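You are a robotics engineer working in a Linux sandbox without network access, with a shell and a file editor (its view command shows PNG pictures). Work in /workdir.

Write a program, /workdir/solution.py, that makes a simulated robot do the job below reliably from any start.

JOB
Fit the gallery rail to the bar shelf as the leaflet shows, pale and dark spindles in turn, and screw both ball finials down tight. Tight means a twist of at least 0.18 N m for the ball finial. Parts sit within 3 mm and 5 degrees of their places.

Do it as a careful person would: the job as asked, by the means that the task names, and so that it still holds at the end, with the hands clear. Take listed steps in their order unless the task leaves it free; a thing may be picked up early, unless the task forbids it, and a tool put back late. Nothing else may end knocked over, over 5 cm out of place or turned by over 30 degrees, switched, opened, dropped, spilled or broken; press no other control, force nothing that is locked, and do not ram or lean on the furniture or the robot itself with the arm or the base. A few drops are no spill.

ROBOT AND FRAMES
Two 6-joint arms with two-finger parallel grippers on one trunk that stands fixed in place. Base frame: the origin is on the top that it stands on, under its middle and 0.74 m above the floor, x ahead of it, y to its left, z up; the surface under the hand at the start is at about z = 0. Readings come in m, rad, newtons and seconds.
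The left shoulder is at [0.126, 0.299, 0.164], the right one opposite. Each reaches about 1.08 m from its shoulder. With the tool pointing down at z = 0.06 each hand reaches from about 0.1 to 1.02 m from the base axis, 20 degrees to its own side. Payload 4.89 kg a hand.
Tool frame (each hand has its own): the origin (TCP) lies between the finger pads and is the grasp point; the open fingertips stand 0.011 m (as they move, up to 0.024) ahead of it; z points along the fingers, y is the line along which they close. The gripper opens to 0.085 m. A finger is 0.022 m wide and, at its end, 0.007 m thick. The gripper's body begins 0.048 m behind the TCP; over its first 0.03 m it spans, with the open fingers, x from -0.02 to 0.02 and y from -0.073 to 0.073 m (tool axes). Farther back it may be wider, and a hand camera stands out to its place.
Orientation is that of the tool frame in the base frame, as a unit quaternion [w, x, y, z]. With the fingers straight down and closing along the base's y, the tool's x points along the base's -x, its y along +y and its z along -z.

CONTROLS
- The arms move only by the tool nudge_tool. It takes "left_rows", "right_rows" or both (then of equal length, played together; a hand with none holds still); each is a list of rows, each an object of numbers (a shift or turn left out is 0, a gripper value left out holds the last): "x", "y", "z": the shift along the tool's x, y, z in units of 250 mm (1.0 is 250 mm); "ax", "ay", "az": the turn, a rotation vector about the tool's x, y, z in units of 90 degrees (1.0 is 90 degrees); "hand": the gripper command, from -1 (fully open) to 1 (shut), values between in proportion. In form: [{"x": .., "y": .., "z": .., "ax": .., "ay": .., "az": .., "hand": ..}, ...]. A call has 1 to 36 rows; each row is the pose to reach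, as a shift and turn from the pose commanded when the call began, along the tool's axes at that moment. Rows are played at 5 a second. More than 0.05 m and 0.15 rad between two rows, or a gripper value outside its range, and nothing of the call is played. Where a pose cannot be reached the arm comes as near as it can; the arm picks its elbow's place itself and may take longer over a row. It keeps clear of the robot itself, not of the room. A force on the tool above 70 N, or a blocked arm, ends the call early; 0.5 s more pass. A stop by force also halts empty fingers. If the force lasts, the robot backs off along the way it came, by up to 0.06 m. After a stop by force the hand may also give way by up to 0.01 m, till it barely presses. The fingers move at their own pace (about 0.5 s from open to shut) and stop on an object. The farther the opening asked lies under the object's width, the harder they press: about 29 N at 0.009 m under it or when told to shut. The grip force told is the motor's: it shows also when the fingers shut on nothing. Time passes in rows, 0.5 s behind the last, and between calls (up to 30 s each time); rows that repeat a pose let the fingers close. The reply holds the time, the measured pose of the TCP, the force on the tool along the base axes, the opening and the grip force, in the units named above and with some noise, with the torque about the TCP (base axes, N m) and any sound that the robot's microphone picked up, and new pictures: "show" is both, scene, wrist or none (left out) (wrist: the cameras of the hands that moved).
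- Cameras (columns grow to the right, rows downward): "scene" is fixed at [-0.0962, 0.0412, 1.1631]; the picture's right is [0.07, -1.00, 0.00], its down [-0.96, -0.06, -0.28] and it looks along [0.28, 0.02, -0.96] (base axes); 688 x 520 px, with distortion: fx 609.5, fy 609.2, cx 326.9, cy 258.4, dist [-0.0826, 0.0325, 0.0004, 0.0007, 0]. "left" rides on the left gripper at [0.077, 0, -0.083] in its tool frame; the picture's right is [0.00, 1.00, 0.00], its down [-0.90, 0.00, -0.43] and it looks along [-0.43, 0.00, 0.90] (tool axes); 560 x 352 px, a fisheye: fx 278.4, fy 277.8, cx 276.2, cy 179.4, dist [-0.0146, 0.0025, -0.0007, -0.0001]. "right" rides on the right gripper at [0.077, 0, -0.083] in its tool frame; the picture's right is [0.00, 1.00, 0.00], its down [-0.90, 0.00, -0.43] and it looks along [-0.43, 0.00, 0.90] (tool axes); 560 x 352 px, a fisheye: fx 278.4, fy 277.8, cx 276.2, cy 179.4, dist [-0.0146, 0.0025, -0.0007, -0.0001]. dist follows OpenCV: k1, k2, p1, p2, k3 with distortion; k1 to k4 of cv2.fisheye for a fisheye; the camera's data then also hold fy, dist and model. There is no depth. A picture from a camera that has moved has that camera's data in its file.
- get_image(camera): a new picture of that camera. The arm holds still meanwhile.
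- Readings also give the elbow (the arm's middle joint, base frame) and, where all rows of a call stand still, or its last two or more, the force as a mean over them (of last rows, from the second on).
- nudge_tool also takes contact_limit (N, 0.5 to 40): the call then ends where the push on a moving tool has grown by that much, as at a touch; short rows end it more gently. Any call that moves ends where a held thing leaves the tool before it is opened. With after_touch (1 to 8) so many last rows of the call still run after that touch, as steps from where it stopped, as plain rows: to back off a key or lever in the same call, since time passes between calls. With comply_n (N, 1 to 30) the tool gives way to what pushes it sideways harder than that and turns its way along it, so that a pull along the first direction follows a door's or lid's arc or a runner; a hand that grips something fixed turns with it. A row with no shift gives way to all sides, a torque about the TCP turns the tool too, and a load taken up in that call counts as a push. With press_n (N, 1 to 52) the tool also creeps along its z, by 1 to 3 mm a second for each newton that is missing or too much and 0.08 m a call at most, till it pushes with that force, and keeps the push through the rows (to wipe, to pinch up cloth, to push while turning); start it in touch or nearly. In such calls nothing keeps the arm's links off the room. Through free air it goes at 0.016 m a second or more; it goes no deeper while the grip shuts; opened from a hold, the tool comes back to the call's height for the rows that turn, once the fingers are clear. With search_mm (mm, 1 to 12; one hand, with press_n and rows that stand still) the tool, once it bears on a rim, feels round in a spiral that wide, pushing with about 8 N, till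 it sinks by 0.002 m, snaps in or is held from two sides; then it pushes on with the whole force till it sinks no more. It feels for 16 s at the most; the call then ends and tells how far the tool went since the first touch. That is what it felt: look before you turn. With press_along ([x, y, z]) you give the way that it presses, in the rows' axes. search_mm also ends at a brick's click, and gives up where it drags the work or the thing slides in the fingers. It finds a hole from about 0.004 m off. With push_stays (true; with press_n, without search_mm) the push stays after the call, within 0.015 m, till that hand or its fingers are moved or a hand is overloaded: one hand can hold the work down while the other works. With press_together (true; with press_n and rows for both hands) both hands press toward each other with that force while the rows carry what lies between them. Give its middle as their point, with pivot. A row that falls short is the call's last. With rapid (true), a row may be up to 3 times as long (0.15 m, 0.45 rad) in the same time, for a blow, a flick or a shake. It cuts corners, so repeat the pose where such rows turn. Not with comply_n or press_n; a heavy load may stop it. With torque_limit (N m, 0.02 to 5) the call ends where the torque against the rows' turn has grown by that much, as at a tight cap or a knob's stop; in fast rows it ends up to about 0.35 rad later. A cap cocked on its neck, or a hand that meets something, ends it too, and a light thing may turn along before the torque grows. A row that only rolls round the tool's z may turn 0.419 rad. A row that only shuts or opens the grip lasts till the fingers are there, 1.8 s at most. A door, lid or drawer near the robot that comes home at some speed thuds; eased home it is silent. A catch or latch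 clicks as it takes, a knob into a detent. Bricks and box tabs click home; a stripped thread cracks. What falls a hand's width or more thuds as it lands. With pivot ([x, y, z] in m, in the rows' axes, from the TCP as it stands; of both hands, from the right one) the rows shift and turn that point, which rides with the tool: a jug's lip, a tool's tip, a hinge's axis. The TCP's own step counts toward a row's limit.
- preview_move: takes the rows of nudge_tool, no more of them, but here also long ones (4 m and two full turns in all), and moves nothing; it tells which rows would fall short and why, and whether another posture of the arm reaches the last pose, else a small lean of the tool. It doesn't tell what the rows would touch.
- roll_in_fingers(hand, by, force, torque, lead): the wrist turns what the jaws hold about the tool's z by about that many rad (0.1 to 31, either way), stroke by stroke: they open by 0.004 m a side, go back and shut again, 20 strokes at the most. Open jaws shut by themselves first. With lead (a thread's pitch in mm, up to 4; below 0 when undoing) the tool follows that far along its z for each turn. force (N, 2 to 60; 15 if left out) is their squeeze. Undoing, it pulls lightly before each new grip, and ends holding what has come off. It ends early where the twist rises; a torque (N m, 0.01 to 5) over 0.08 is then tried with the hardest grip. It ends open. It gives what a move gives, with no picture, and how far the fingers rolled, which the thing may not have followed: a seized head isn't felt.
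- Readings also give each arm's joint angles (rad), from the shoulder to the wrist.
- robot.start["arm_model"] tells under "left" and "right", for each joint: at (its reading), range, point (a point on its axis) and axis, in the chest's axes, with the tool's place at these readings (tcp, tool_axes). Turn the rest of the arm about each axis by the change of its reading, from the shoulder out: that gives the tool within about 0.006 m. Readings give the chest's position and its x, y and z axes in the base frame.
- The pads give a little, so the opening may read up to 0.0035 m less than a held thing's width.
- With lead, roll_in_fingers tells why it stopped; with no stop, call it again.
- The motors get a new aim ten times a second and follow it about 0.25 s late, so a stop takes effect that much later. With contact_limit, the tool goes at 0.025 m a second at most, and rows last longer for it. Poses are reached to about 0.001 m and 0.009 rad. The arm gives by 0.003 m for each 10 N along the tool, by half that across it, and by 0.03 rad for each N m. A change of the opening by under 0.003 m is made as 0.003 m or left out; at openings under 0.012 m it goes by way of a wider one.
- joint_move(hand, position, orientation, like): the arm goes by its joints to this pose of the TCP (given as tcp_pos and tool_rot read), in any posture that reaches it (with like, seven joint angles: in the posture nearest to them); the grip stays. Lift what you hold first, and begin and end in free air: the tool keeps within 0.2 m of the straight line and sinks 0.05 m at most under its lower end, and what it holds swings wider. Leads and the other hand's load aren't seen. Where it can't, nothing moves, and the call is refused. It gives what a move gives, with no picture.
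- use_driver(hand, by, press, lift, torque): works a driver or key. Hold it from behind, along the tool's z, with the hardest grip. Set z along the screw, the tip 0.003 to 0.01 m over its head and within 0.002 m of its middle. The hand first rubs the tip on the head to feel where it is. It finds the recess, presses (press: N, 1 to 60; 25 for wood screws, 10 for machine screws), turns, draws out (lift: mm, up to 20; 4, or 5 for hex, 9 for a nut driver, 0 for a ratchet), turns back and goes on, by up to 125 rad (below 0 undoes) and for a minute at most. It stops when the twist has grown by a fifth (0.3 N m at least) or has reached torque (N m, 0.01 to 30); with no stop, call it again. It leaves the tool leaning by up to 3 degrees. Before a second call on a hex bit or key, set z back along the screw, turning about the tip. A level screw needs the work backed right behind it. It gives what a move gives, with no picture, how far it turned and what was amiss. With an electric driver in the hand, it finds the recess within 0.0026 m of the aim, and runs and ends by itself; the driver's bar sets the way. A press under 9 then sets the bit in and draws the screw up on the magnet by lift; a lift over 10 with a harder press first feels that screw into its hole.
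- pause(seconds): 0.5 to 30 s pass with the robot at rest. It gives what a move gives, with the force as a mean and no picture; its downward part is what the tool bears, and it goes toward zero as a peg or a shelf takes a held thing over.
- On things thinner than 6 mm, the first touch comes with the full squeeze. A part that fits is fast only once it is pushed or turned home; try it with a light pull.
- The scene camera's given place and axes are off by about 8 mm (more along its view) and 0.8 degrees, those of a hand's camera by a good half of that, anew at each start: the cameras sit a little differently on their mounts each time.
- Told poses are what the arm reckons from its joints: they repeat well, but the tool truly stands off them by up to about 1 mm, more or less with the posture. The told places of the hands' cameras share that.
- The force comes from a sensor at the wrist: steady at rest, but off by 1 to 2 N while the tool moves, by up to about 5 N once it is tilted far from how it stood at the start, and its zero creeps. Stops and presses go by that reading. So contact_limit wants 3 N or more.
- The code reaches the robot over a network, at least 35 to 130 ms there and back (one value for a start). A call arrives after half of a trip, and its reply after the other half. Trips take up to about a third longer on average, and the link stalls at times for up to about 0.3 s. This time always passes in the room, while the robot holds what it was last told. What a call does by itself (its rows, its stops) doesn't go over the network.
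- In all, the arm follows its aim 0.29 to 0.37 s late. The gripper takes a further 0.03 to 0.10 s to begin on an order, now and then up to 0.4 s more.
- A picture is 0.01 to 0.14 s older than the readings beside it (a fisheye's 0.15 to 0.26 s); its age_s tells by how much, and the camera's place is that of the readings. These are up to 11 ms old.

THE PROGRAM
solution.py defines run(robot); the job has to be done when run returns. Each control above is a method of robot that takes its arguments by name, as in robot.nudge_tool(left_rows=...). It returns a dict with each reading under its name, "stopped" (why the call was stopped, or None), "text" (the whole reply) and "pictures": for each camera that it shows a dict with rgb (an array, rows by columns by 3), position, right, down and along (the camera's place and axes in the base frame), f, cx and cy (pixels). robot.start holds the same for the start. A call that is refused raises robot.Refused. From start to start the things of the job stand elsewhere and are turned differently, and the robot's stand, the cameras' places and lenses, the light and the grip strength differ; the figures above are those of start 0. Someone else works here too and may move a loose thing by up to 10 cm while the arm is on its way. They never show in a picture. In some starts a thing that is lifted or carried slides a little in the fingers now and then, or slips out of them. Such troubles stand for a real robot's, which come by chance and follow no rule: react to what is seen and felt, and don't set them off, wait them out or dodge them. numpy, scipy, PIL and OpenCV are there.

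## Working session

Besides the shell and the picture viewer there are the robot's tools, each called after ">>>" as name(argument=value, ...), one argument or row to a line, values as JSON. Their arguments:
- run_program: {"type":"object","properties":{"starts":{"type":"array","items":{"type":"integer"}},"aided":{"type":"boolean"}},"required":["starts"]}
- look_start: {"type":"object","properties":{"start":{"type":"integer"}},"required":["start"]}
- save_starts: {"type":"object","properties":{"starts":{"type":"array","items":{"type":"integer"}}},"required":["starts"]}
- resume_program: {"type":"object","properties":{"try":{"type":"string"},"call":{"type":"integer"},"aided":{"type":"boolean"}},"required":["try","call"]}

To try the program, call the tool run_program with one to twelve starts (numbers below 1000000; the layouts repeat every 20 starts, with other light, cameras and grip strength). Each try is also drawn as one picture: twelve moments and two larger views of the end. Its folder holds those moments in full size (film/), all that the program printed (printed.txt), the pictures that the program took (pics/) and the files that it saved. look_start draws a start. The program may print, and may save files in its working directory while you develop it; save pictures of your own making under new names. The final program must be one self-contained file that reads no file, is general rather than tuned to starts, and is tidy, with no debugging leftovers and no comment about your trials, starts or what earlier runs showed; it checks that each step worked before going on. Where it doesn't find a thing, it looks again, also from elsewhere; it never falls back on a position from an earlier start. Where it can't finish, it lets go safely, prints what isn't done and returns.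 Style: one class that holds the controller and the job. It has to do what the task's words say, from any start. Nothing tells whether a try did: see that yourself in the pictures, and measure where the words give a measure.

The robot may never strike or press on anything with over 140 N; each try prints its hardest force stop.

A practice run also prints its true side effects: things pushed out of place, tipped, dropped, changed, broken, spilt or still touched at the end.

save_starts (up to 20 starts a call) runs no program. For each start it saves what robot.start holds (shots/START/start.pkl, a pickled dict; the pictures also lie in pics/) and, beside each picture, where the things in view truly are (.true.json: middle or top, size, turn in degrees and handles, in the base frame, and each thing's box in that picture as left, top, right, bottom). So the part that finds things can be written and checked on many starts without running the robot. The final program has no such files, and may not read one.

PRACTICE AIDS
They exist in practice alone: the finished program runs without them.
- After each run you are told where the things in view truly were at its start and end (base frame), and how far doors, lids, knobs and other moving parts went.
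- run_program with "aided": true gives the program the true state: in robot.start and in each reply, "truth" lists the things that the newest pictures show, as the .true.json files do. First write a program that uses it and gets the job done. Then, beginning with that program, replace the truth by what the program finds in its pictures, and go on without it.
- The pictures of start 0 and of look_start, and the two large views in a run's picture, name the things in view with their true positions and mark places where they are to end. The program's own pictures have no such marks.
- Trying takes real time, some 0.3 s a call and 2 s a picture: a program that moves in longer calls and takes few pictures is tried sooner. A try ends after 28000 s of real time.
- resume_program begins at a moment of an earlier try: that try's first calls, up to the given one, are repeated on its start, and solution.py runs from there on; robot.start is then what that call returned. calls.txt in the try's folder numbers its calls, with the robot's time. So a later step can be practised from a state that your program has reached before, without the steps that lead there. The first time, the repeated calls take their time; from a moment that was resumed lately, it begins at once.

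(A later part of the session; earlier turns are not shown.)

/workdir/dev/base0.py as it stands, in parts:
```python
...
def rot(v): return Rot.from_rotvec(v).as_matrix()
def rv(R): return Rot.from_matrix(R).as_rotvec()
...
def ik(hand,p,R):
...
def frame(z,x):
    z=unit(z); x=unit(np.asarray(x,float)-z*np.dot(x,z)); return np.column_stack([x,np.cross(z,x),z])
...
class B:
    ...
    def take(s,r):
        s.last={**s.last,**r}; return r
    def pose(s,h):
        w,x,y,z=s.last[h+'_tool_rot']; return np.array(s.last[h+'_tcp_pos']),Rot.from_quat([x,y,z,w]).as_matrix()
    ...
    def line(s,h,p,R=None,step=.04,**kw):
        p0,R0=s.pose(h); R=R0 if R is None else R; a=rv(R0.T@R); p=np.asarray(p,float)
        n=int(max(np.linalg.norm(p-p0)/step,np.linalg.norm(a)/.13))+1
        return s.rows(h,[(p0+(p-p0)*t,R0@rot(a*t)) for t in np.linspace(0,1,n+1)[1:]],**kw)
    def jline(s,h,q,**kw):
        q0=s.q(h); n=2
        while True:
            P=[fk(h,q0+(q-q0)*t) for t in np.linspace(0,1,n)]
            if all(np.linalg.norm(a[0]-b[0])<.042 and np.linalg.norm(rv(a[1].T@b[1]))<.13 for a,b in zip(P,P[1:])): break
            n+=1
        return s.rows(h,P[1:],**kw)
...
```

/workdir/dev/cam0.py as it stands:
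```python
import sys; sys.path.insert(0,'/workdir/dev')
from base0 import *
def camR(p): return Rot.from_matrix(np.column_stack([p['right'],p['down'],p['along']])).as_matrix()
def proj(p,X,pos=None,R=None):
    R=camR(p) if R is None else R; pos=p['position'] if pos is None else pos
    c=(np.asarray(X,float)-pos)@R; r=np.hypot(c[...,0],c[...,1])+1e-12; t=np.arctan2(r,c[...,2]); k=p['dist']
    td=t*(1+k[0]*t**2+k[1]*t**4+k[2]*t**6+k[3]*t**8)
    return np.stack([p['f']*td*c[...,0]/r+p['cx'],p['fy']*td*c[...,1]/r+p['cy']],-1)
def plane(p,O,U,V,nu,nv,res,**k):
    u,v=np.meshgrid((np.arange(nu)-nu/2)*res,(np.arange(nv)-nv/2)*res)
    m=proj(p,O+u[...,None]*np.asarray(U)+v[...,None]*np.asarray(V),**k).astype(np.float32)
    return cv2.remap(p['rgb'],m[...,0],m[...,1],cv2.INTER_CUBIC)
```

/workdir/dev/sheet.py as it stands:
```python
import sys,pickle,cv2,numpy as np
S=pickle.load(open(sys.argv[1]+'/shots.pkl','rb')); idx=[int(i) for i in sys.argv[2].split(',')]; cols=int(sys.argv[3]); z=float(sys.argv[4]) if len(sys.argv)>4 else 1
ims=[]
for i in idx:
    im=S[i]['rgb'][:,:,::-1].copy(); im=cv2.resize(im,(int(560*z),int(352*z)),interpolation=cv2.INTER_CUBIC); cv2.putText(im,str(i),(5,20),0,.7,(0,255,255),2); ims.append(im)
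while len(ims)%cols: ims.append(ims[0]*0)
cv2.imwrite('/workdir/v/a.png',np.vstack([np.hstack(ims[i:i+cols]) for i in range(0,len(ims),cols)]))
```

>>> run_program(
  starts=[13,33],
  aided=true,
)

```text
start 13: the program ran to its end; ended at 42 s after 35 calls; force stops 0; side effects: none; picture: runs/005_start13/film.png
truly, at the start (base frame, m): bar shelf middle [0.227, 0.041, 0.06], turned -92.0 degrees; pale spindle middle [0.24, 0.44, 0.053], turned -90.0 degrees; dark spindle middle [0.3, 0.44, 0.053], turned -90.0 degrees; pale spindle middle [0.24, 0.39, 0.053], turned -90.0 degrees; dark spindle middle [0.3, 0.39, 0.053], turned -90.0 degrees; pale spindle middle [0.24, 0.34, 0.053], turned -90.0 degrees; dark spindle middle [0.3, 0.34, 0.053], turned -90.0 degrees; pale spindle middle [0.24, 0.29, 0.053], turned -90.0 degrees; end post middle [0.307, -0.191, 0.039], turned 45.0 degrees; end post middle [0.313, -0.234, 0.039], turned 96.0 degrees; hand rail middle [0.427, 0.374, 0.021], turned -106.0 degrees; ball finial middle [0.253, -0.233, 0.022], turned 104.0 degrees; ball finial middle [0.279, -0.346, 0.013], turned -100.0 degrees; gallery rail leaflet middle [0.564, -0.256, 0.133], turned -92.0 degrees; rail rest middle [0.427, 0.374, 0.007], turned -106.0 degrees; peg board middle [0.269, -0.255, 0.012], turned -90.0 degrees
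truly, at the end (base frame, m): bar shelf middle [0.227, 0.041, 0.06], turned -92.0 degrees; pale spindle middle [0.24, 0.44, 0.053], turned -90.0 degrees; dark spindle middle [0.3, 0.44, 0.053], turned -90.0 degrees; pale spindle middle [0.24, 0.39, 0.053], turned -90.0 degrees; dark spindle middle [0.3, 0.39, 0.053], turned -90.0 degrees; pale spindle middle [0.24, 0.34, 0.053], turned -90.0 degrees; dark spindle middle [0.3, 0.34, 0.053], turned -90.0 degrees; pale spindle middle [0.24, 0.29, 0.053], turned -90.0 degrees; end post middle [0.307, -0.191, 0.039], turned 45.0 degrees; end post middle [0.313, -0.234, 0.039], turned 96.0 degrees; hand rail middle [0.427, 0.374, 0.021], turned -106.0 degrees; ball finial middle [0.253, -0.233, 0.022], turned 104.0 degrees; ball finial middle [0.279, -0.346, 0.013], turned -100.0 degrees; peg board middle [0.269, -0.255, 0.012], turned -90.0 degrees; yellow duster middle [0.356, -0.46, 0.023], its own corners [[0.349, -0.522, 0.001], [0.44, -0.537, 0.001], [0.356, -0.411, 0.044], [0.266, -0.391, 0.001]], 22% lying open; gallery rail leaflet middle [0.564, -0.256, 0.133], turned -92.0 degrees
uth': [{'name': 'bar shelf', 'centre': [0.227, 0.041, 0.06], 'size': [0.39, 0.16, 0.119], 'yaw': -92.0, 'tilt': 0, 'foot_top_z': [0.0, 0.119]}, {'name': 'pale spindle', 'centre': [0.24, 0.44, 0.053], 'size': [0.018, 0.018, 0.083], 'yaw': -90.0, 'tilt': 0, 'foot_top_z': [0.011, 0.094]}, {'name': 'dark spindle', 'centre': [0.3, 0.44, 0.053], 'size': [0.018, 0.018, 0.083], 'yaw': -90.0, 'tilt': 0, 'foot_top_z': [0.011, 0.094]}, {'name': 'pale spindle', 'centre': [0.24, 0.39, 0.053], 'size': [0.018, 0.018, 0.083], 'yaw': -90.0, 'tilt': 0, 'foot_top_z': [0.011, 0.094]}, {'name': 'dark spindle', 'centre': [0.3, 0.39, 0.053], 'size': [0.018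, 0.018, 0.083], 'yaw': -90.0, 'tilt': 0, 'foot_top_z': [0.011, 0.094]}, {'name': 'pale spindle', 'centre': [0.24, 0.34, 0.053], 'size': [0.018, 0.018, 0.083], 'yaw': -90.0, 'tilt': 0, 'foot_top_z': [0.011, 0.094]}, {'name': 'dark spindle', 'centre': [0.3, 0.34, 0.053], 'size': [0.018, 0.018, 0.083], 'yaw': -90.0, 'tilt': 0, 'foot_top_z': [0.011, 0.094]}, {'name': 'pale spindle', 'centre': [0.24, 0.29, 0.053], 'size': [0.018, 0.018, 0.083], 'yaw': -90.0, 'tilt': 0, 'foot_top_z': [0.011, 0.094]}, {'name': 'end post', 'centre': [0.307, -0.191, 0.039], 'size': [0.023, 0.022, 0.06], 'yaw': 45.0, 'tilt': 0, 'foot_top_z': [0.009, 0.069]}, {'name': 'end post', 'centre': [0.313, -0.234, 0.039], 'size': [0.023, 0.022, 0.06], 'yaw': 96.0, 'tilt': 0, 'foot_top_z': [0.009, 0.069]}, {'name': 'hand rail', 'centre': [0.427, 0.374, 0.021], 'size': [0.38, 0.024, 0.014], 'yaw': -106.0, 'tilt': 0, 'foot_top_z': [0.014, 0.028]}, {'name': 'ball finial', 'centre': [0.253, -0.233, 0.022], 'size': [0.028, 0.028, 0.034], 'yaw': 104.0, 'tilt': 78, 'foot_top_z': [0.001, 0.043]}, {'name': 'ball finial', 'centre': [0.279, -0.346, 0.013], 'size': [0.028, 0.028, 0.034], 'yaw': -100.0, 'tilt': 81, 'foot_top_z': [-0.009, 0.035]}, {'name': 'peg board', 'centre': [0.269, -0.255, 0.012], 'size': [0.14, 0.12, 0.024], 'yaw': -90.0, 'tilt': 0, 'foot_top_z': [0.0, 0.024]}, {'name': 'yellow duster', 'centre': [0.356, -0.46, 0.023], 'corners': [[0.258, -0.365, 0.005], [0.238, -0.416, 0.004], [0.428, -0.542, 0.001], [0.434, -0.491, 0.029]], 'top_z': 0.079, 'own_corners': [[0.349, -0.522, 0.001], [0.44, -0.537, 0.001], [0.356, -0.411, 0.044], [0.266, -0.391, 0.001]], 'lies_open': 0.22}, {'name': 'gallery rail leaflet', 'centre': [0.564, -0.256, 0.133], 'size': [0.42, 0.193, 0.265], 'yaw': -92.0, 'tilt': 0, 'foot_top_z':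 [0.0, 0.265]}], 'pictures': {}}
37.731247425079346

start 33: the program ran to its end; ended at 42 s after 35 calls; force stops 0; side effects: none; picture: runs/005_start33/film.png
truly, at the start (base frame, m): bar shelf middle [0.227, 0.041, 0.06], turned -92.0 degrees; pale spindle middle [0.24, 0.44, 0.053], turned -90.0 degrees; dark spindle middle [0.3, 0.44, 0.053], turned -90.0 degrees; pale spindle middle [0.24, 0.39, 0.053], turned -90.0 degrees; dark spindle middle [0.3, 0.39, 0.053], turned -90.0 degrees; pale spindle middle [0.24, 0.34, 0.053], turned -90.0 degrees; dark spindle middle [0.3, 0.34, 0.053], turned -90.0 degrees; pale spindle middle [0.24, 0.29, 0.053], turned -90.0 degrees; end post middle [0.307, -0.191, 0.039], turned 45.0 degrees; end post middle [0.313, -0.234, 0.039], turned 96.0 degrees; hand rail middle [0.427, 0.374, 0.021], turned -106.0 degrees; ball finial middle [0.253, -0.233, 0.022], turned 104.0 degrees; ball finial middle [0.279, -0.346, 0.013], turned -100.0 degrees; gallery rail leaflet middle [0.564, -0.256, 0.133], turned -92.0 degrees; rail rest middle [0.427, 0.374, 0.007], turned -106.0 degrees; peg board middle [0.269, -0.255, 0.012], turned -90.0 degrees
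truly, at the end (base frame, m): bar shelf middle [0.227, 0.041, 0.06], turned -92.0 degrees; pale spindle middle [0.24, 0.44, 0.053], turned -90.0 degrees; dark spindle middle [0.3, 0.44, 0.053], turned -90.0 degrees; pale spindle middle [0.24, 0.39, 0.053], turned -90.0 degrees; dark spindle middle [0.3, 0.39, 0.053], turned -90.0 degrees; pale spindle middle [0.24, 0.34, 0.053], turned -90.0 degrees; dark spindle middle [0.3, 0.34, 0.053], turned -90.0 degrees; pale spindle middle [0.24, 0.29, 0.053], turned -90.0 degrees; end post middle [0.307, -0.191, 0.039], turned 45.0 degrees; end post middle [0.313, -0.234, 0.039], turned 96.0 degrees; hand rail middle [0.427, 0.374, 0.021], turned -106.0 degrees; ball finial middle [0.253, -0.233, 0.022], turned 104.0 degrees; ball finial middle [0.279, -0.346, 0.013], turned -100.0 degrees; peg board middle [0.269, -0.255, 0.012], turned -90.0 degrees; yellow duster middle [0.356, -0.46, 0.023], its own corners [[0.349, -0.522, 0.001], [0.44, -0.537, 0.001], [0.356, -0.411, 0.044], [0.266, -0.391, 0.001]], 22% lying open; gallery rail leaflet middle [0.564, -0.256, 0.133], turned -92.0 degrees
'truth': [{'name': 'bar shelf', 'centre': [0.227, 0.041, 0.06], 'size': [0.39, 0.16, 0.119], 'yaw': -92.0, 'tilt': 0, 'foot_top_z': [0.0, 0.119]}, {'name': 'pale spindle', 'centre': [0.24, 0.44, 0.053], 'size': [0.018, 0.018, 0.083], 'yaw': -90.0, 'tilt': 0, 'foot_top_z': [0.011, 0.094]}, {'name': 'dark spindle', 'centre': [0.3, 0.44, 0.053], 'size': [0.018, 0.018, 0.083], 'yaw': -90.0, 'tilt': 0, 'foot_top_z': [0.011, 0.094]}, {'name': 'pale spindle', 'centre': [0.24, 0.39, 0.053], 'size': [0.018, 0.018, 0.083], 'yaw': -90.0, 'tilt': 0, 'foot_top_z': [0.011, 0.094]}, {'name': 'dark spindle', 'centre': [0.3, 0.39, 0.053], 'size': [0.018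, 0.018, 0.083], 'yaw': -90.0, 'tilt': 0, 'foot_top_z': [0.011, 0.094]}, {'name': 'pale spindle', 'centre': [0.24, 0.34, 0.053], 'size': [0.018, 0.018, 0.083], 'yaw': -90.0, 'tilt': 0, 'foot_top_z': [0.011, 0.094]}, {'name': 'dark spindle', 'centre': [0.3, 0.34, 0.053], 'size': [0.018, 0.018, 0.083], 'yaw': -90.0, 'tilt': 0, 'foot_top_z': [0.011, 0.094]}, {'name': 'pale spindle', 'centre': [0.24, 0.29, 0.053], 'size': [0.018, 0.018, 0.083], 'yaw': -90.0, 'tilt': 0, 'foot_top_z': [0.011, 0.094]}, {'name': 'end post', 'centre': [0.307, -0.191, 0.039], 'size': [0.023, 0.022, 0.06], 'yaw': 45.0, 'tilt': 0, 'foot_top_z': [0.009, 0.069]}, {'name': 'end post', 'centre': [0.313, -0.234, 0.039], 'size': [0.023, 0.022, 0.06], 'yaw': 96.0, 'tilt': 0, 'foot_top_z': [0.009, 0.069]}, {'name': 'hand rail', 'centre': [0.427, 0.374, 0.021], 'size': [0.38, 0.024, 0.014], 'yaw': -106.0, 'tilt': 0, 'foot_top_z': [0.014, 0.028]}, {'name': 'ball finial', 'centre': [0.253, -0.233, 0.022], 'size': [0.028, 0.028, 0.034], 'yaw': 104.0, 'tilt': 78, 'foot_top_z': [0.001, 0.043]}, {'name': 'ball finial', 'centre': [0.279, -0.346, 0.013], 'size': [0.028, 0.028, 0.034], 'yaw': -100.0, 'tilt': 81, 'foot_top_z': [-0.009, 0.035]}, {'name': 'peg board', 'centre': [0.269, -0.255, 0.012], 'size': [0.14, 0.12, 0.024], 'yaw': -90.0, 'tilt': 0, 'foot_top_z': [0.0, 0.024]}, {'name': 'yellow duster', 'centre': [0.356, -0.46, 0.023], 'corners': [[0.258, -0.365, 0.005], [0.238, -0.416, 0.004], [0.428, -0.542, 0.001], [0.434, -0.491, 0.029]], 'top_z': 0.079, 'own_corners': [[0.349, -0.522, 0.001], [0.44, -0.537, 0.001], [0.356, -0.411, 0.044], [0.266, -0.391, 0.001]], 'lies_open': 0.22}, {'name': 'gallery rail leaflet', 'centre': [0.564, -0.256, 0.133], 'size': [0.42, 0.193, 0.265], 'yaw': -92.0, 'tilt': 0, 'foot_top_z':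 [0.0, 0.265]}], 'pictures': {}}
37.180419921875
```

```bash
cd /workdir; ls runs; cut -c1-900 runs/005_start13/printed.txt
```

```text
002_start1
003_start13
004_start13
005_start13
005_start33
go left [0.24 0.29 0.16] err mm [0.  0.2 1.5] mrad [2. 0. 0.] q [-0.021 -0.824  2.52   1.696  1.573 -0.021] dq [ 0.0014 -0.0009 -0.0043 -0.0052  0.0022  0.0014] t 6.0
PREV left [0.24, 0.29, 0.05] [-1.  0.  0.] [-0. -0. -1.] [-0.0224 -0.6304  2.7827  2.1522  1.5708 -0.0224] {'stopped': None, 'text': "left hand would fall short: row 1 (row 1: the arm would meet the robot's body; short by 0.043 m and 0.0 rad; no clear posture reaches the last pose from here; it does with the tool turned by [0.0, 0.262, 0.0] rad about the base axes)", 'left hand would fall short': "row 1 (row 1: the arm would meet the robot's body; short by 0.043 m and 0.0 rad; no clear posture reaches the last pose from here; it does with the tool turned by [0.0, 0.262, 0.0] rad about the base axes)", 'truth': [{'name': 'bar shelf', 'centre': [0.227, 0.041, 0.06], 'size': [0.39, 0.16, 0.119], 'yaw': -92.0, 'tilt': 0, 'foot_top_z': [0.0, 0.119]}, {'name': 'pale spindle', 'centre': [0.24, 0.44, 0.053], 'size': [0.018, 0.018, 0.083], 'yaw': -90.0, 'tilt': 0, 'foot_top_z': [0.011, 0.094]}, {
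PREV left [0.24, 0.29, 0.05] [1. 0. 0.] [-0. -0. -1.] [-0.0224 -0.6304  2.7827  2.1522  1.5708  3.1192] {'stopped': None, 'text': "left hand would fall short: row 1 (row 1: the arm would meet the robot's body; short by 0.006 m and 0.157 rad; another posture of the arm reaches the last pose)", 'left hand would fall short': "row 1 (row 1: the arm would meet the robot's body; short by 0.006 m and 0.157 rad; another posture of the arm reaches the last pose)", 'truth': [{'name': 'bar shelf', 'centre': [0.227, 0.041, 0.06], 'size': [0.39, 0.16, 0.119], 'yaw': -92.0, 'tilt': 0, 'foot_top_z': [0.0, 0.119]}, {'name': 'pale spindle', 'centre': [0.24, 0.44, 0.053], 'size': [0.018, 0.018, 0.083], 'yaw': -90.0, 'tilt': 0, 'foot_top_z': [0.011, 0.094]}, {'name': 'dark spindle', 'centre': [0.3, 0.44, 0.053], 'size': [0.018, 0.018, 0.083], 'yaw': -90.0, 'tilt': 0, 'foot_top_z': [0.011, 0.094]}, {'name':
go left [0.45 0.38 0.3 ] err mm [ 0.  -0.1 -0.4] mrad [ 0.  4. -2.] q [-0.246 -0.29   1.936  1.642  1.571 -0.246] dq [ 0.0006  0.0024 -0.0011 -0.0028  0.0002  0.0006] t 8.3
[ 1.201 -0.154  0.756  1.204  1.571  0.003] (array([0.0712, 0.0205, 0.7645]), array([[-0.3012,  0.9311,  0.2058],
       [ 0.7665,  0.3648, -0.5286],
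       [-0.5673, -0.0015, -0.8235]]))
go right [0.2  0.04 0.22] err mm [-0.5 -0.5  0.1] mrad [-2. -2.  0.] q [ 0.995 -0.023  1.923  1.901  1.573  0.995] dq [ 0.0021 -0.0016  0.0011  0.0005  0.0022  0.0021] t 15.9
go right [0.2  0.04 0.14] err mm [0.5 0.7 0. ] mrad [0. 0. 0.] q [0.993 0.068 2.054 2.122 1.571 0.993] dq [ 0.0001  0.0013 -0.0036 -0.0023  0.0002  0.0001] t 17.1
go right [0.2  0.04 0.12] err mm [ 0.3  0.1 -0.4] mrad [-1.4144  1.4144  0.    ] q [ 0.991  0.098  2.084  2.18   1.571 -0.579] dq [-0.0019  0.0018 -0.0021 -0.0023  0.0002 -0.0011] t 20.6
go right [0.2  0.04 0.14] err mm [-0.6 -0.3  0.5] mrad [ 3.9853 -0.3487 -1.7162] q [ 0.993  0.063  2.061  2.128  1.569 -1.974] dq [ 0.0001 -0.0037  0.0034  0.0037 -0.0018  0.0001] t 23.6
go right [0.2  0.04 0.14] err mm [ 0.3  0.  -0.1] mrad [-1.4939  1.1438  4.7659] q [ 1.004  0.291  1.726  1.58   1.592 -0.044] dq [ 0.0012  0.0016 -0.0033 -0.0028  0.0024 -0.0037] t 27.6
go right [0.2  0.04 0.14] err mm [ 0.2 -0.1  0.2] mrad [-0.0389  1.5285 -1.7228] q [ 0.768 -0.031  2.262  2.342  1.147  1.841] dq [-0.001  -0.0002 -0.0009 -0.0028 -0.0014  0.0006] t 32.0
go right [0.2  0.04 0.12] err mm [-0.5  0.4 -0.3] mrad [ 4.2433 -4.2433 -0.    ] q [0.995 0.094 2.091 2.192 1.571 2.566] dq [ 0.0021 -0.0022  0.0049  0.0097  0.0002  0.0023] t 34.0
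go right [0.25 0.04 0.25] err mm [ 0.5 -0.1 -0.3] mrad [-2.  2.  0.] q [0.906 0.    1.82  1.819 1.569 0.906] dq [-0.0005  0.0012 -0.002  -0.0018 -0.0018 -0.0005] t 37.5
PREV right [0.24, 0.3, 0.085] [ 0. -1.  0.] [ 0.  0. -1.] [ 1.1443  0.6983  1.3     1.9983  1.5708 -0.4265] {'stopped': None, 'text': 'every row is in reach', 'every row is in reach': '', 'truth': [{'name': 'bar shelf', 'centre': [0.227, 0.041, 0.06], 'size': [0.39, 0.16, 0.119], 'yaw': -92.0, 'tilt': 0, 'foot_top_z': [0.0, 0.119]}, {'name': 'pale spindle', 'centre': [0.24, 0.44, 0.053], 'size': [0.018, 0.018, 0.083], 'yaw': -90.0, 'tilt': 0, 'foot_top_z': [0.011, 0.094]}, {'name': 'dark spindle', 'centre': [0.3, 0.44, 0.053], 'size': [0.018, 0.018, 0.083], 'yaw': -90.0, 'tilt': 0, 'foot_top_z': [0.011, 0.094]}, {'name': 'pale spindle', 'centre': [0.24, 0.39, 0.053], 'size': [0.018, 0.018, 0.083], 'yaw': -90.0, 'tilt': 0, 'foot_top_z': [0.011, 0.094]}, {'name': 'dark spindle', 'centre': [0.3, 0.39, 0.053], 'size': [0.018, 0.018, 0.083], 'yaw': -90.0, 'tilt': 0, 'foot_top_z': [0.011, 0.09
PREV right [0.24, 0.4, 0.085] [ 0. -1.  0.] [ 0.  0. -1.] [ 1.1944  0.9507  0.8361  1.7867  1.5708 -0.3764] {'stopped': None, 'text': 'every row is in reach', 'every row is in reach': '', 'truth': [{'name': 'bar shelf', 'centre': [0.227, 0.041, 0.06], 'size': [0.39, 0.16, 0.119], 'yaw': -92.0, 'tilt': 0, 'foot_top_z': [0.0, 0.119]}, {'name': 'pale spindle', 'centre': [0.24, 0.44, 0.053], 'size': [0.018, 0.018, 0.083], 'yaw': -90.0, 'tilt': 0, 'foot_top_z': [0.011, 0.094]}, {'name': 'dark spindle', 'centre': [0.3, 0.44, 0.053], 'size': [0.018, 0.018, 0.083], 'yaw': -90.0, 'tilt': 0, 'foot_top_z': [0.011, 0.094]}, {'name': 'pale spindle', 'centre': [0.24, 0.39, 0.053], 'size': [0.018, 0.018, 0.083], 'yaw': -90.0, 'tilt': 0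, 'foot_top_z': [0.011, 0.094]}, {'name': 'dark spindle', 'centre': [0.3, 0.39, 0.053], 'size': [0.018, 0.018, 0.083], 'yaw': -90.0, 'tilt': 0, 'foot_top_z': [0.011, 0.09
PREV right [0.24, 0.45, 0.085] [ 0. -1.  0.] [ 0.  0. -1.] [ 1.2154  1.1419  0.464   1.6059  1.5708 -0.3554] {'stopped': None, 'text': 'every row is in reach', 'every row is in reach': '', 'truth': [{'name': 'bar shelf', 'centre': [0.227, 0.041, 0.06], 'size': [0.39, 0.16, 0.119], 'yaw': -92.0, 'tilt': 0, 'foot_top_z': [0.0, 0.119]}, {'name': 'pale spindle', 'centre': [0.24, 0.44, 0.053], 'size': [0.018, 0.018, 0.083], 'yaw': -90.0, 'tilt': 0, 'foot_top_z': [0.011, 0.094]}, {'name': 'dark spindle', 'centre': [0.3, 0.44, 0.053], 'size': [0.018, 0.018, 0.083], 'yaw': -90.0, 'tilt': 0, 'foot_top_z': [0.011, 0.094]}, {'name': 'pale spindle', 'centre': [0.24, 0.39, 0.053], 'size': [0.018, 0.018, 0.083], 'yaw': -90.0, 'tilt': 0, 'foot_top_z': [0.011, 0.094]}, {'name': 'dark spindle', 'centre': [0.3, 0.39, 0.053], 'size': [0.018, 0.018, 0.083], 'yaw': -90.0, 'tilt': 0, 'foot_top_z': [0.011, 0.0
PREV right [0.24, 0.5, 0.085] [ 0. -1.  0.] [ 0.  0. -1.] None {'stopped': None, 'text': "right hand would fall short: row 1 (row 1: the arm would meet the robot's body; short by 0.056 m and 0.175 rad; no clear posture reaches the last pose from here; it does with the tool turned by [0.524, 0.0, 0.0] rad about the base axes)", 'right hand would fall short': "row 1 (row 1: the arm would meet the robot's body; short by 0.056 m and 0.175 rad; no clear posture reaches the last pose from here; it does with the tool turned by [0.524, 0.0, 0.0] rad about the base axes)", 'truth': [{'name': 'bar shelf', 'centre': [0.227, 0.041, 0.06], 'size': [0.39, 0.16, 0.119], 'yaw': -92.0, 'tilt': 0, 'foot_top_z': [0.0, 0.119]}, {'name': 'pale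 spindle', 'centre': [0.24, 0.44, 0.053], 'size': [0.018, 0.018, 0.083], 'yaw': -90.0, 'tilt': 0, 'foot_top_z': [0.011, 0.094]}, {'name': 'dark spindle', 'centre': [0.3
PREV right [0.24, 0.5, 0.085] [ 0.     -0.9397 -0.342 ] [ 0.      0.342  -0.9397] [ 1.2019  1.0573  0.7517  2.1363  1.4472 -0.3485] {'stopped': None, 'text': 'every row is in reach', 'every row is in reach': '', 'truth': [{'name': 'bar shelf', 'centre': [0.227, 0.041, 0.06], 'size': [0.39, 0.16, 0.119], 'yaw': -92.0, 'tilt': 0, 'foot_top_z': [0.0, 0.119]}, {'name': 'pale spindle', 'centre': [0.24, 0.44, 0.053], 'size': [0.018, 0.018, 0.083], 'yaw': -90.0, 'tilt': 0, 'foot_top_z': [0.011, 0.094]}, {'name': 'dark spindle', 'centre': [0.3, 0.44, 0.053], 'size': [0.018, 0.018, 0.083], 'yaw': -90.0, 'tilt': 0, 'foot_top_z': [0.011, 0.094]}, {'name': 'pale spindle', 'centre': [0.24, 0.39, 0.053], 'size': [0.018, 0.018, 0.083], 'yaw': -90.0, 'tilt': 0, 'foot_top_z': [0.011, 0.094]}, {'name': 'dark spindle', 'centre': [0.3, 0.39, 0.053], 'size': [0.018, 0.018, 0.083], 'yaw': -90.0, 'tilt': 0, 'f
go right [ 0.259 -0.234  0.12 ] err mm [-0.6  0.2  0.5] mrad [-2.  2.  0.] q [ 0.239 -0.538  2.546  2.007  1.571  0.239] dq [ 0.0017 -0.001  -0.0024 -0.0044  0.0002  0.0017] t 40.4
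go right [ 0.26  -0.233  0.2  ] err mm [-0.2 -0.2  0.2] mrad [-2. -6.  0.] q [ 0.243 -0.625  2.367  1.747  1.573  0.243] dq [ 0.0026 -0.0038  0.0017  0.0029  0.0022  0.0026] t 41.6
PREV right [0.15, -0.3, 0.03] [-1.  0.  0.] [-0. -0. -1.] [-0.1774 -1.4372  2.8765  1.4394  1.5708 -0.1774] {'stopped': None, 'text': "right hand would fall short: row 1 (row 1: the arm would meet the robot's body; short by 0.111 m and 0.0 rad; no clear posture reaches the last pose from here; it does with the tool turned by [-0.524, 0.0, 0.0] rad about the base axes)", 'right hand would fall short': "row 1 (row 1: the arm would meet the robot's body; short by 0.111 m and 0.0 rad; no clear posture reaches the last pose from here; it does with the tool turned by [-0.524, 0.0, 0.0] rad about the base axes)", 'truth': [{'name': 'bar shelf', 'centre': [0.227, 0.041, 0.06], 'size': [0.39, 0.16, 0.119], 'yaw': -92.0, 'tilt': 0, 'foot_top_z': [0.0, 0.119]}, {'name': 'pale spindle', 'centre': [0.24, 0.44, 0.053], 'size': [0.018, 0.018, 0.083], 'yaw': -90.0, 'tilt': 0, 'foot_top_z': [0.011, 0.094
PREV right [0.2, -0.3, 0.03] [-1.  0.  0.] [-0. -0. -1.] [-0.1049 -0.8997  2.8806  1.9809  1.5708 -0.1049] {'stopped': None, 'text': "right hand would fall short: row 1 (row 1: the arm would meet the robot's body; short by 0.078 m and 0.0 rad; no clear posture reaches the last pose from here; it does with the tool turned by [-0.524, 0.0, 0.0] rad about the base axes)", 'right hand would fall short': "row 1 (row 1: the arm would meet the robot's body; short by 0.078 m and 0.0 rad; no clear posture reaches the last pose from here; it does with the tool turned by [-0.524, 0.0, 0.0] rad about the base axes)", 'truth': [{'name': 'bar shelf', 'centre': [0.227, 0.041, 0.06], 'size': [0.39, 0.16, 0.119], 'yaw': -92.0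, 'tilt': 0, 'foot_top_z': [0.0, 0.119]}, {'name': 'pale spindle', 'centre': [0.24, 0.44, 0.053], 'size': [0.018, 0.018, 0.083], 'yaw': -90.0, 'tilt': 0, 'foot_top_z': [0.011, 0.094]
PREV right [0.25, -0.3, 0.03] [-1.  0.  0.] [-0. -0. -1.] [-0.0756 -0.5259  2.8204  2.2945  1.5708 -0.0756] {'stopped': None, 'text': "right hand would fall short: row 1 (row 1: the arm would meet the robot's body; short by 0.02 m and 0.0 rad; no clear posture reaches the last pose from here; it does with the tool turned by [-0.262, 0.0, 0.0] rad about the base axes)", 'right hand would fall short': "row 1 (row 1: the arm would meet the robot's body; short by 0.02 m and 0.0 rad; no clear posture reaches the last pose from here; it does with the tool turned by [-0.262, 0.0, 0.0] rad about the base axes)", 'truth': [{'name': 'bar shelf', 'centre': [0.227, 0.041, 0.06], 'size': [0.39, 0.16, 0.119], 'yaw': -92.0, 'tilt': 0, 'foot_top_z': [0.0, 0.119]}, {'name': 'pale spindle', 'centre': [0.24, 0.44, 0.053], 'size': [0.018, 0.018, 0.083], 'yaw': -90.0, 'tilt': 0, 'foot_top_z': [0.011, 0.094]}
PREV right [0.3, -0.3, 0.03] [-1.  0.  0.] [-0. -0. -1.] [-0.0592 -0.287   2.7278  2.4408  1.5708 -0.0592] {'stopped': None, 'text': 'every row is in reach', 'every row is in reach': '', 'truth': [{'name': 'bar shelf', 'centre': [0.227, 0.041, 0.06], 'size': [0.39, 0.16, 0.119], 'yaw': -92.0, 'tilt': 0, 'foot_top_z': [0.0, 0.119]}, {'name': 'pale spindle', 'centre': [0.24, 0.44, 0.053], 'size': [0.018, 0.018, 0.083], 'yaw': -90.0, 'tilt': 0, 'foot_top_z': [0.011, 0.094]}, {'name': 'dark spindle', 'centre': [0.3, 0.44, 0.053], 'size': [0.018, 0.018, 0.083], 'yaw': -90.0, 'tilt': 0, 'foot_top_z': [0.011, 0.094]}, {'name': 'pale spindle', 'centre': [0.24, 0.39, 0.053], 'size': [0.018, 0.018, 0.083], 'yaw': -90.0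, 'tilt': 0, 'foot_top_z': [0.011, 0.094]}, {'name': 'dark spindle', 'centre': [0.3, 0.39, 0.053], 'size': [0.018, 0.018, 0.083], 'yaw': -90.0, 'tilt': 0, 'foot_top_z': [0.011, 0.094
37.731247425079346
```

```bash
cd /workdir/dev; cat > t.py <<'E'
from cam0 import *
from scipy.optimize import least_squares
from scipy.ndimage import map_coordinates, gaussian_filter
def ray(p,uv,R=None):
    R=camR(p) if R is None else R
    uv=np.asarray(uv,float); x=(uv[...,0]-p['cx'])/p['f']; y=(uv[...,1]-p['cy'])/p['fy']; td=np.hypot(x,y)+1e-12; t=td.copy(); k=p['dist']
    for _ in range(6): t=td/(1+k[0]*t**2+k[1]*t**4+k[2]*t**6+k[3]*t**8)
    return np.stack([np.sin(t)*x/td,np.sin(t)*y/td,np.cos(t)],-1)@R.T
def circle(p,c,r):
    g=p['rgb'][:,:,0].astype(float)
    a=np.linspace(0,2*np.pi,40,endpoint=False); D=np.stack([np.cos(a),np.sin(a),0*a],1)
    c=np.array(c,float)
    for it in range(3):
        rr=np.linspace(r*.3,r*1.8,46)
        uv=proj(p,c+D[:,None]*rr[None,:,None]); v=map_coordinates(g,[uv[...,1],uv[...,0]],order=3,mode='nearest')
        d=np.maximum(np.gradient(v,axis=1),0); d=np.maximum(d-.4*d.max(1,keepdims=True),0)
        e=(d*rr).sum(1)/(d.sum(1)+1e-9)
        A=np.c_[D[:,:2],np.ones(40)]; s=np.linalg.lstsq(A,e,rcond=None)[0]; c[:2]+=s[:2]
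    return c,s[2],np.std(A@s-e)
for run in('005_start13','005_start33'):
  S=pickle.load(open(f'/workdir/runs/{run}/shots.pkl','rb'))[1:8]
  yaw=np.radians(-92); ex=np.array([np.cos(yaw),np.sin(yaw),0]); ey=np.cross(Z,ex)
  obs=[]
  for j,p in enumerate(S):
    im=plane(p,np.array([.227,.041,.03]),ex,ey,800,400,.0005).astype(np.float32)
    r=im[:,:,0]; bg=cv2.medianBlur(im[:,:,0].astype(np.uint8),41); m=(cv2.GaussianBlur(r,(0,0),2)<.6*bg)&(bg>110)
    n,l,st,ce=cv2.connectedComponentsWithStats(m.astype(np.uint8))
    for i in range(1,n):
        u,v=(ce[i]-[400,200])*.0005
        if 80<st[i,4]<400 and abs(v+.055)<.012 and abs(u)<.15:
            c,rad,sd=circle(p,np.array([.227,.041,.03])+u*ex+v*ey,.004)
            uv=proj(p,c)
            if sd<.0003 and 8<uv[1]<344: obs.append((j,int(round(u/.043)),uv,rad,sd))
  print(len(obs),'dia',np.round([np.median([o[3] for o in obs if o[0]==j])*2000 for j in range(7)],2))
  def res(x,fix):
    out=[]
    for j,k,uv,_,_ in obs:
        p=S[j]; R=camR(p); pos=p['position']+R@x[:3]; R=R@rot(x[3:6])
        X=np.array([x[6]+k*x[10]*np.cos(x[8]),x[7]+k*x[10]*np.sin(x[8]),x[9]+k*x[11]])
        out+=list(proj(p,X,pos,R)-uv)
    return np.r_[out,(x[10]-fix)*1e6 if fix else 0]
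  for fix in (0,.043):
    s=least_squares(res,np.r_[np.zeros(6),.172,.043,yaw,.03,.043,0],args=(fix,),x_scale=.001)
    C=np.sqrt(np.diag(np.linalg.inv(s.jac.T@s.jac)))*np.std(s.fun)
    print(np.round(s.x*1000,2),'rms',np.std(s.fun).round(3)); print(np.round(C*1000,2))
    print([np.round(s.fun[:-1].reshape(-1,2)[[o[0]==j for o in obs]].mean(0),2) for j in range(7)])
E
python3 t.py; cd ..; python3 dev/sheet.py runs/005_start33 1,3,4,5,6,8 3 1
```

```text
46 dia [6.98 7.65 7.48 7.45 7.38 7.55 7.86]
[    2.19     0.88     3.23    -3.92    -2.65   -10.4    172.22    42.85 -1594.46    35.32    41.37    -0.07] rms 0.321
[0.26 0.33 0.47 1.19 1.24 1.53 0.13 0.06 1.69 0.49 0.17 0.05]
[array([-0.21,  0.47]), array([-0.05, -0.02]), array([ 0.4 , -0.15]), array([ 0.16, -0.13]), array([-0.22,  0.23]), array([ 0.21, -0.32]), array([-0.34, -0.11])]
[    2.21    -0.86    -0.77    -5.73    -2.3    -10.35   171.03    42.95 -1594.48    31.1     43.      -0.11] rms 0.446
[0.38 0.4  0.3  1.65 1.75 2.12 0.06 0.09 2.35 0.31 0.   0.07]
[array([-0.25,  0.86]), array([-0.  , -0.02]), array([ 0.38, -0.51]), array([0.16, 0.04]), array([-0.16,  0.24]), array([ 0.15, -0.32]), array([-0.34, -0.42])]
47 dia [7.11 7.62 7.38 7.4  7.28 7.37 7.75]
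[   -0.44    -1.19    -4.91    -2.55     6.59   -11.14   172.45    43.13 -1596.97    34.05    41.94    -0.09] rms 0.207
[0.18 0.22 0.32 0.77 0.84 1.02 0.08 0.04 1.12 0.32 0.11 0.03]
[array([-0.18, -0.02]), array([ 0.03, -0.23]), array([-0.08, -0.01]), array([0.07, 0.38]), array([-0.17,  0.05]), array([ 0.14, -0.09]), array([ 0.22, -0.09])]
[   -0.51    -2.35    -7.66    -3.65     6.85   -10.97   171.69    43.21 -1597.08    31.36    43.      -0.09] rms 0.287
[0.26 0.26 0.2  1.06 1.16 1.41 0.04 0.06 1.55 0.2  0.   0.04]
[array([-0.18,  0.28]), array([ 0.01, -0.25]), array([-0.09, -0.22]), array([0.08, 0.5 ]), array([-0.13,  0.04]), array([ 0.1 , -0.08]), array([ 0.23, -0.32])]
```

View /workdir/v/a.png

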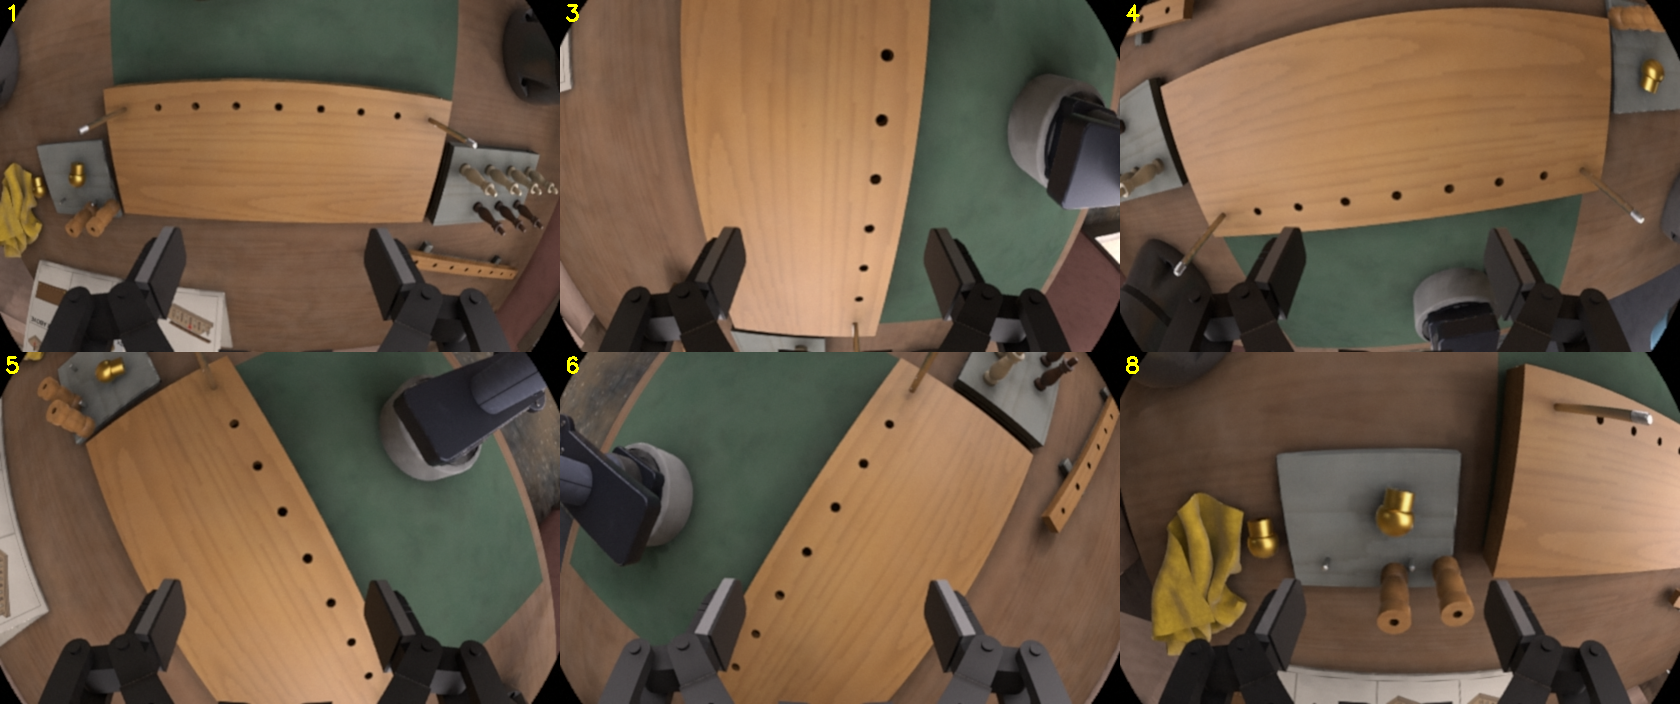

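```bash
cd /workdir; cat > dev/e4.py <<'E'
def run(robot):
    b=B(robot); t0=time.time(); log=open('log.txt','w')
    D=frame(-Z,[-1,0,0]); h='right'
    b.line('right',[.4,-.1,.35])
    def err(p,R,tag):
        pm,Rm=b.pose(h); print(tag,np.round((pm-p)*1000,1),np.round(rv(Rm@R.T)*1000,1),b.last['time_s'],b.last['right_contact_force'],file=log)
    for p,R in (([.2,.04,.16],D),([.2,.15,.2],frame([0,.3,-1],[0,-1,0])),([.2,.15,.16],frame([0,.3,-1],[0,-1,0]))):
        p=np.array(p); b.jline(h,ik(h,p,R)); err(p,R,'arrive')
        for i in range(2): b.take(robot.pause(seconds=.5)); err(p,R,' pause')
        for i in range(4): b.line(h,p,R); err(p,R,' corr')
        for i in range(4):
            b.take(robot.nudge_tool(right_rows=[{'x':.0003/.25}])); err(p,R,' x+.3')
        for i in range(3):
            b.take(robot.nudge_tool(right_rows=[{'x':0}])); err(p,R,' zero')
        for i in range(3):
            b.take(robot.nudge_tool(right_rows=[{'az':.002/1.571}])); err(p,R,' az+2')
    print(time.time()-t0)
E
cat dev/base0.py dev/e4.py > solution.py
```

```text
(no output)
```

>>> run_program(
  starts=[13],
)

```text
start 13: the program ran to its end; ended at 55 s after 52 calls; force stops 0; side effects: none; picture: runs/006_start13/film.png
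truly, at the start (base frame, m): bar shelf middle [0.227, 0.041, 0.06], turned -92.0 degrees; pale spindle middle [0.24, 0.44, 0.053], turned -90.0 degrees; dark spindle middle [0.3, 0.44, 0.053], turned -90.0 degrees; pale spindle middle [0.24, 0.39, 0.053], turned -90.0 degrees; dark spindle middle [0.3, 0.39, 0.053], turned -90.0 degrees; pale spindle middle [0.24, 0.34, 0.053], turned -90.0 degrees; dark spindle middle [0.3, 0.34, 0.053], turned -90.0 degrees; pale spindle middle [0.24, 0.29, 0.053], turned -90.0 degrees; end post middle [0.307, -0.191, 0.039], turned 45.0 degrees; end post middle [0.313, -0.234, 0.039], turned 96.0 degrees; hand rail middle [0.427, 0.374, 0.021], turned -106.0 degrees; ball finial middle [0.253, -0.233, 0.022], turned 104.0 degrees; ball finial middle [0.279, -0.346, 0.013], turned -100.0 degrees; gallery rail leaflet middle [0.564, -0.256, 0.133], turned -92.0 degrees; rail rest middle [0.427, 0.374, 0.007], turned -106.0 degrees; peg board middle [0.269, -0.255, 0.012], turned -90.0 degrees
truly, at the end (base frame, m): bar shelf middle [0.227, 0.041, 0.06], turned -92.0 degrees; pale spindle middle [0.24, 0.44, 0.053], turned -90.0 degrees; dark spindle middle [0.3, 0.44, 0.053], turned -90.0 degrees; pale spindle middle [0.24, 0.39, 0.053], turned -90.0 degrees; dark spindle middle [0.3, 0.39, 0.053], turned -90.0 degrees; pale spindle middle [0.24, 0.34, 0.053], turned -90.0 degrees; dark spindle middle [0.3, 0.34, 0.053], turned -90.0 degrees; pale spindle middle [0.24, 0.29, 0.053], turned -90.0 degrees; end post middle [0.307, -0.191, 0.039], turned 45.0 degrees; end post middle [0.313, -0.234, 0.039], turned 96.0 degrees; hand rail middle [0.427, 0.374, 0.021], turned -106.0 degrees; ball finial middle [0.253, -0.233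, 0.022], turned 104.0 degrees; spindle block middle [0.27, 0.365, 0.011], turned -90.0 degrees; rail rest middle [0.427, 0.374, 0.007], turned -106.0 degrees; peg board middle [0.269, -0.255, 0.012], turned -90.0 degrees; net curtain middle [0.591, 0.629, 0.67], its own corners [[0.472, 0.64, 0.17], [0.691, 0.635, 0.163], [0.713, 0.631, 1.163], [0.49, 0.628, 1.17]], 1% lying open
35.43949818611145
```

```bash
cd /workdir; cat runs/006_start13/log.txt
```

```text
arrive [-0.1 -0.5  0.6] [-2. -2.  0.] 4.3 [0.1, -0.1, 0.9]
 pause [ 0.2 -0.5  0.9] [0. 0. 0.] 5.3 [-0.1, -0.2, 0.8]
 pause [ 0.2 -0.5  0.8] [0. 0. 0.] 6.4 [0.0, -0.3, 1.1]
 corr [-0.4  0.6  0. ] [0. 0. 0.] 7.4 [0.3, 0.0, 0.2]
 corr [-0.3 -0.3 -0.1] [0. 0. 0.] 8.3 [0.1, 0.2, 0.1]
 corr [0.6 0.2 0.2] [0. 0. 0.] 9.2 [-0.4, 0.5, 0.7]
 corr [0.5 0.2 0.2] [0. 0. 0.] 10.2 [-0.6, 0.4, 0.7]
 x+.3 [-0.4 -0.4  0. ] [0. 0. 0.] 11.1 [-0.4, 0.3, 0.3]
 x+.3 [-0.3 -0.4 -0.1] [0. 0. 0.] 12.1 [-0.1, 0.4, 0.3]
 x+.3 [-1.2 -0.1 -0.2] [0. 0. 0.] 13.1 [0.1, 1.0, 0.7]
 x+.3 [-1.  -0.1 -0.2] [0. 0. 0.] 14.0 [0.0, 0.6, 0.6]
 zero [-1.  -0.1 -0.2] [0. 0. 0.] 15.0 [-0.1, 0.6, 0.3]
 zero [-1.  -0.1 -0.2] [0. 0. 0.] 16.1 [0.3, 0.4, 0.4]
 zero [-1.  -0.1 -0.2] [0. 0. 0.] 17.1 [0.1, 0.7, 0.8]
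 az+2 [-1.  -0.1 -0.2] [0. 0. 0.] 18.0 [0.1, 0.8, 0.7]
 az+2 [-1.  -0.1 -0.2] [0. 0. 0.] 19.0 [-0.1, 0.7, 0.6]
 az+2 [-1.  -0.1 -0.2] [ 0.  0. -8.] 19.9 [0.3, 0.6, 0.5]
arrive [-0.9 -0.4  0.1] [0.9 2.2 4.6] 23.3 [-0.1, -0.4, 0.1]
 pause [-0.8 -0.6  0.3] [2.3 4.  2. ] 24.4 [-0.2, -0.4, -0.1]
 pause [-0.9 -0.6  0.2] [2.3 4.  2. ] 25.6 [0.0, -0.8, 0.1]
 corr [0.2 0.2 0.2] [-0.5 -4.8  3.6] 26.5 [-0.2, 0.0, 0.1]
 corr [0.3 0.2 0.2] [ 0.9  3.8 -6.6] 27.5 [0.0, -0.1, 0.3]
 corr [0.2 0.2 0.2] [-0.5 -4.8  3.6] 28.4 [0.3, -0.1, 0.2]
 corr [ 0.4  0.1 -0.9] [2.3 4.  2. ] 29.4 [-0.6, -0.1, 0.8]
 x+.3 [ 0.  -0.8 -1. ] [2.3 4.  2. ] 30.3 [-0.5, 0.0, -0.1]
 x+.3 [ 0.  -0.9 -1. ] [2.3 4.  2. ] 31.3 [-0.5, -0.3, 0.1]
 x+.3 [ 0.  -0.9 -1. ] [2.3 4.  2. ] 32.2 [-0.2, -0.4, -0.3]
 x+.3 [ 0.  -0.9 -1. ] [2.3 4.  2. ] 33.1 [-0.2, -0.3, -0.2]
 zero [ 0.  -0.9 -1. ] [2.3 4.  2. ] 34.1 [-0.3, -0.3, -0.1]
 zero [ 0.  -0.9 -1. ] [2.3 4.  2. ] 35.0 [-0.3, -0.1, -0.4]
 zero [ 0.  -0.9 -1. ] [2.3 4.  2. ] 36.0 [-0.3, -0.5, -0.1]
 az+2 [ 0.  -0.9 -1. ] [2.3 4.  2. ] 36.9 [-0.4, -0.5, 0.0]
 az+2 [-0.4 -1.6 -1. ] [-7.7  6.4 -4.8] 37.9 [-0.1, 0.2, 0.8]
 az+2 [-0.3 -1.5 -0.9] [-4.9  6.4 -4.8] 38.8 [0.1, 0.3, 0.7]
arrive [0.3 0.1 0.1] [ 2.3  2.4 -6.8] 39.8 [-0.2, 0.0, 0.6]
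 pause [ 0.2 -0.1 -0.2] [ 2.3  2.4 -6.8] 40.8 [-0.3, 0.5, 1.1]
 pause [ 0.2 -0.1 -0.2] [ 2.3  2.4 -6.8] 41.9 [-0.2, 0.2, 1.2]
 corr [ 0.1 -0.1 -0.2] [-0.5 -4.8  3.6] 42.8 [-0.7, 0.6, 0.9]
 corr [-0.7  0.3  1. ] [0.9 2.6 1.8] 43.8 [0.1, 0.2, 0.5]
 corr [ 0.3  0.1 -0.2] [0.9 2.6 1.8] 44.7 [0.1, -0.2, 1.0]
 corr [ 0.2  0.1 -0.2] [-0.5 -4.8  3.6] 45.6 [0.0, -0.5, 0.7]
 x+.3 [ 0.2  0.1 -0.2] [-0.5 -4.8  3.6] 46.6 [0.4, 0.0, 0.7]
 x+.3 [ 0.2  0.1 -0.2] [-0.5 -4.8  3.6] 47.6 [0.2, -0.3, 0.9]
 x+.3 [ 0.2  0.1 -0.2] [-0.5 -4.8  3.6] 48.5 [0.1, -0.2, 0.8]
 x+.3 [-0.1 -1.  -0.2] [-0.5 -4.8  3.6] 49.5 [0.0, -0.2, 0.8]
 zero [-0.1 -0.9 -0.3] [-0.5 -4.8  3.6] 50.4 [-0.3, -0.6, 0.9]
 zero [-0.1 -0.9 -0.3] [-0.5 -4.8  3.6] 51.4 [-0.3, -0.8, 0.8]
 zero [-0.2 -0.9 -0.3] [-0.5 -4.8  3.6] 52.3 [-0.3, -0.4, 0.9]
 az+2 [-0.2 -0.9 -0.3] [ 0.9 -5.  -5. ] 53.2 [-0.3, -0.3, 0.7]
 az+2 [-0.2 -0.9 -0.3] [ 0.9 -5.  -5. ] 54.2 [-0.4, -0.2, 0.9]
 az+2 [-0.2 -0.9 -0.3] [ 0.9 -5.  -5. ] 55.1 [-0.6, -0.2, 0.6]
```

```bash
cd /workdir; cat > dev/e5.py <<'E'
def run(robot):
    b=B(robot); t0=time.time(); log=open('log.txt','w')
    h='right'
    b.line('right',[.4,-.1,.35])
    R=rot(Z*.6)@frame([0,.3,-1],[0,-1,0]); p=np.array([.25,.1,.2])
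    b.jline(h,ik(h,p,R)); b.take(robot.pause(seconds=.5))
    p0,R0=b.pose(h); print(p0,rv(R0@R.T),file=log)
    def err(tag):
        pm,Rm=b.pose(h); print(tag,np.round(pm*1000,1),'base',np.round(rv(Rm@R0.T)*1000,0),'tool',np.round(rv(R0.T@Rm)*1000,0),b.last['right_joint angles'],file=log)
    for i in range(14):
        d=R.T@np.array([.0002,0.0003,0])/.25
        b.take(robot.nudge_tool(right_rows=[dict(x=d[0],y=d[1],z=d[2])]*2)); err('xy')
    for i in range(8):
        d=R.T@np.array([0,0,.0003])/.25
        b.take(robot.nudge_tool(right_rows=[dict(x=d[0],y=d[1],z=d[2])]*2)); err('z')
    for ax in (2,0):
      for i in range(10):
        d=R.T@np.eye(3)[ax]*.003/(np.pi/2)
        b.take(robot.nudge_tool(right_rows=[dict(ax=d[0],ay=d[1],az=d[2])]*2)); err('r%d'%ax)
E
cat dev/base0.py dev/e5.py > solution.py
```

```text
(no output)
```

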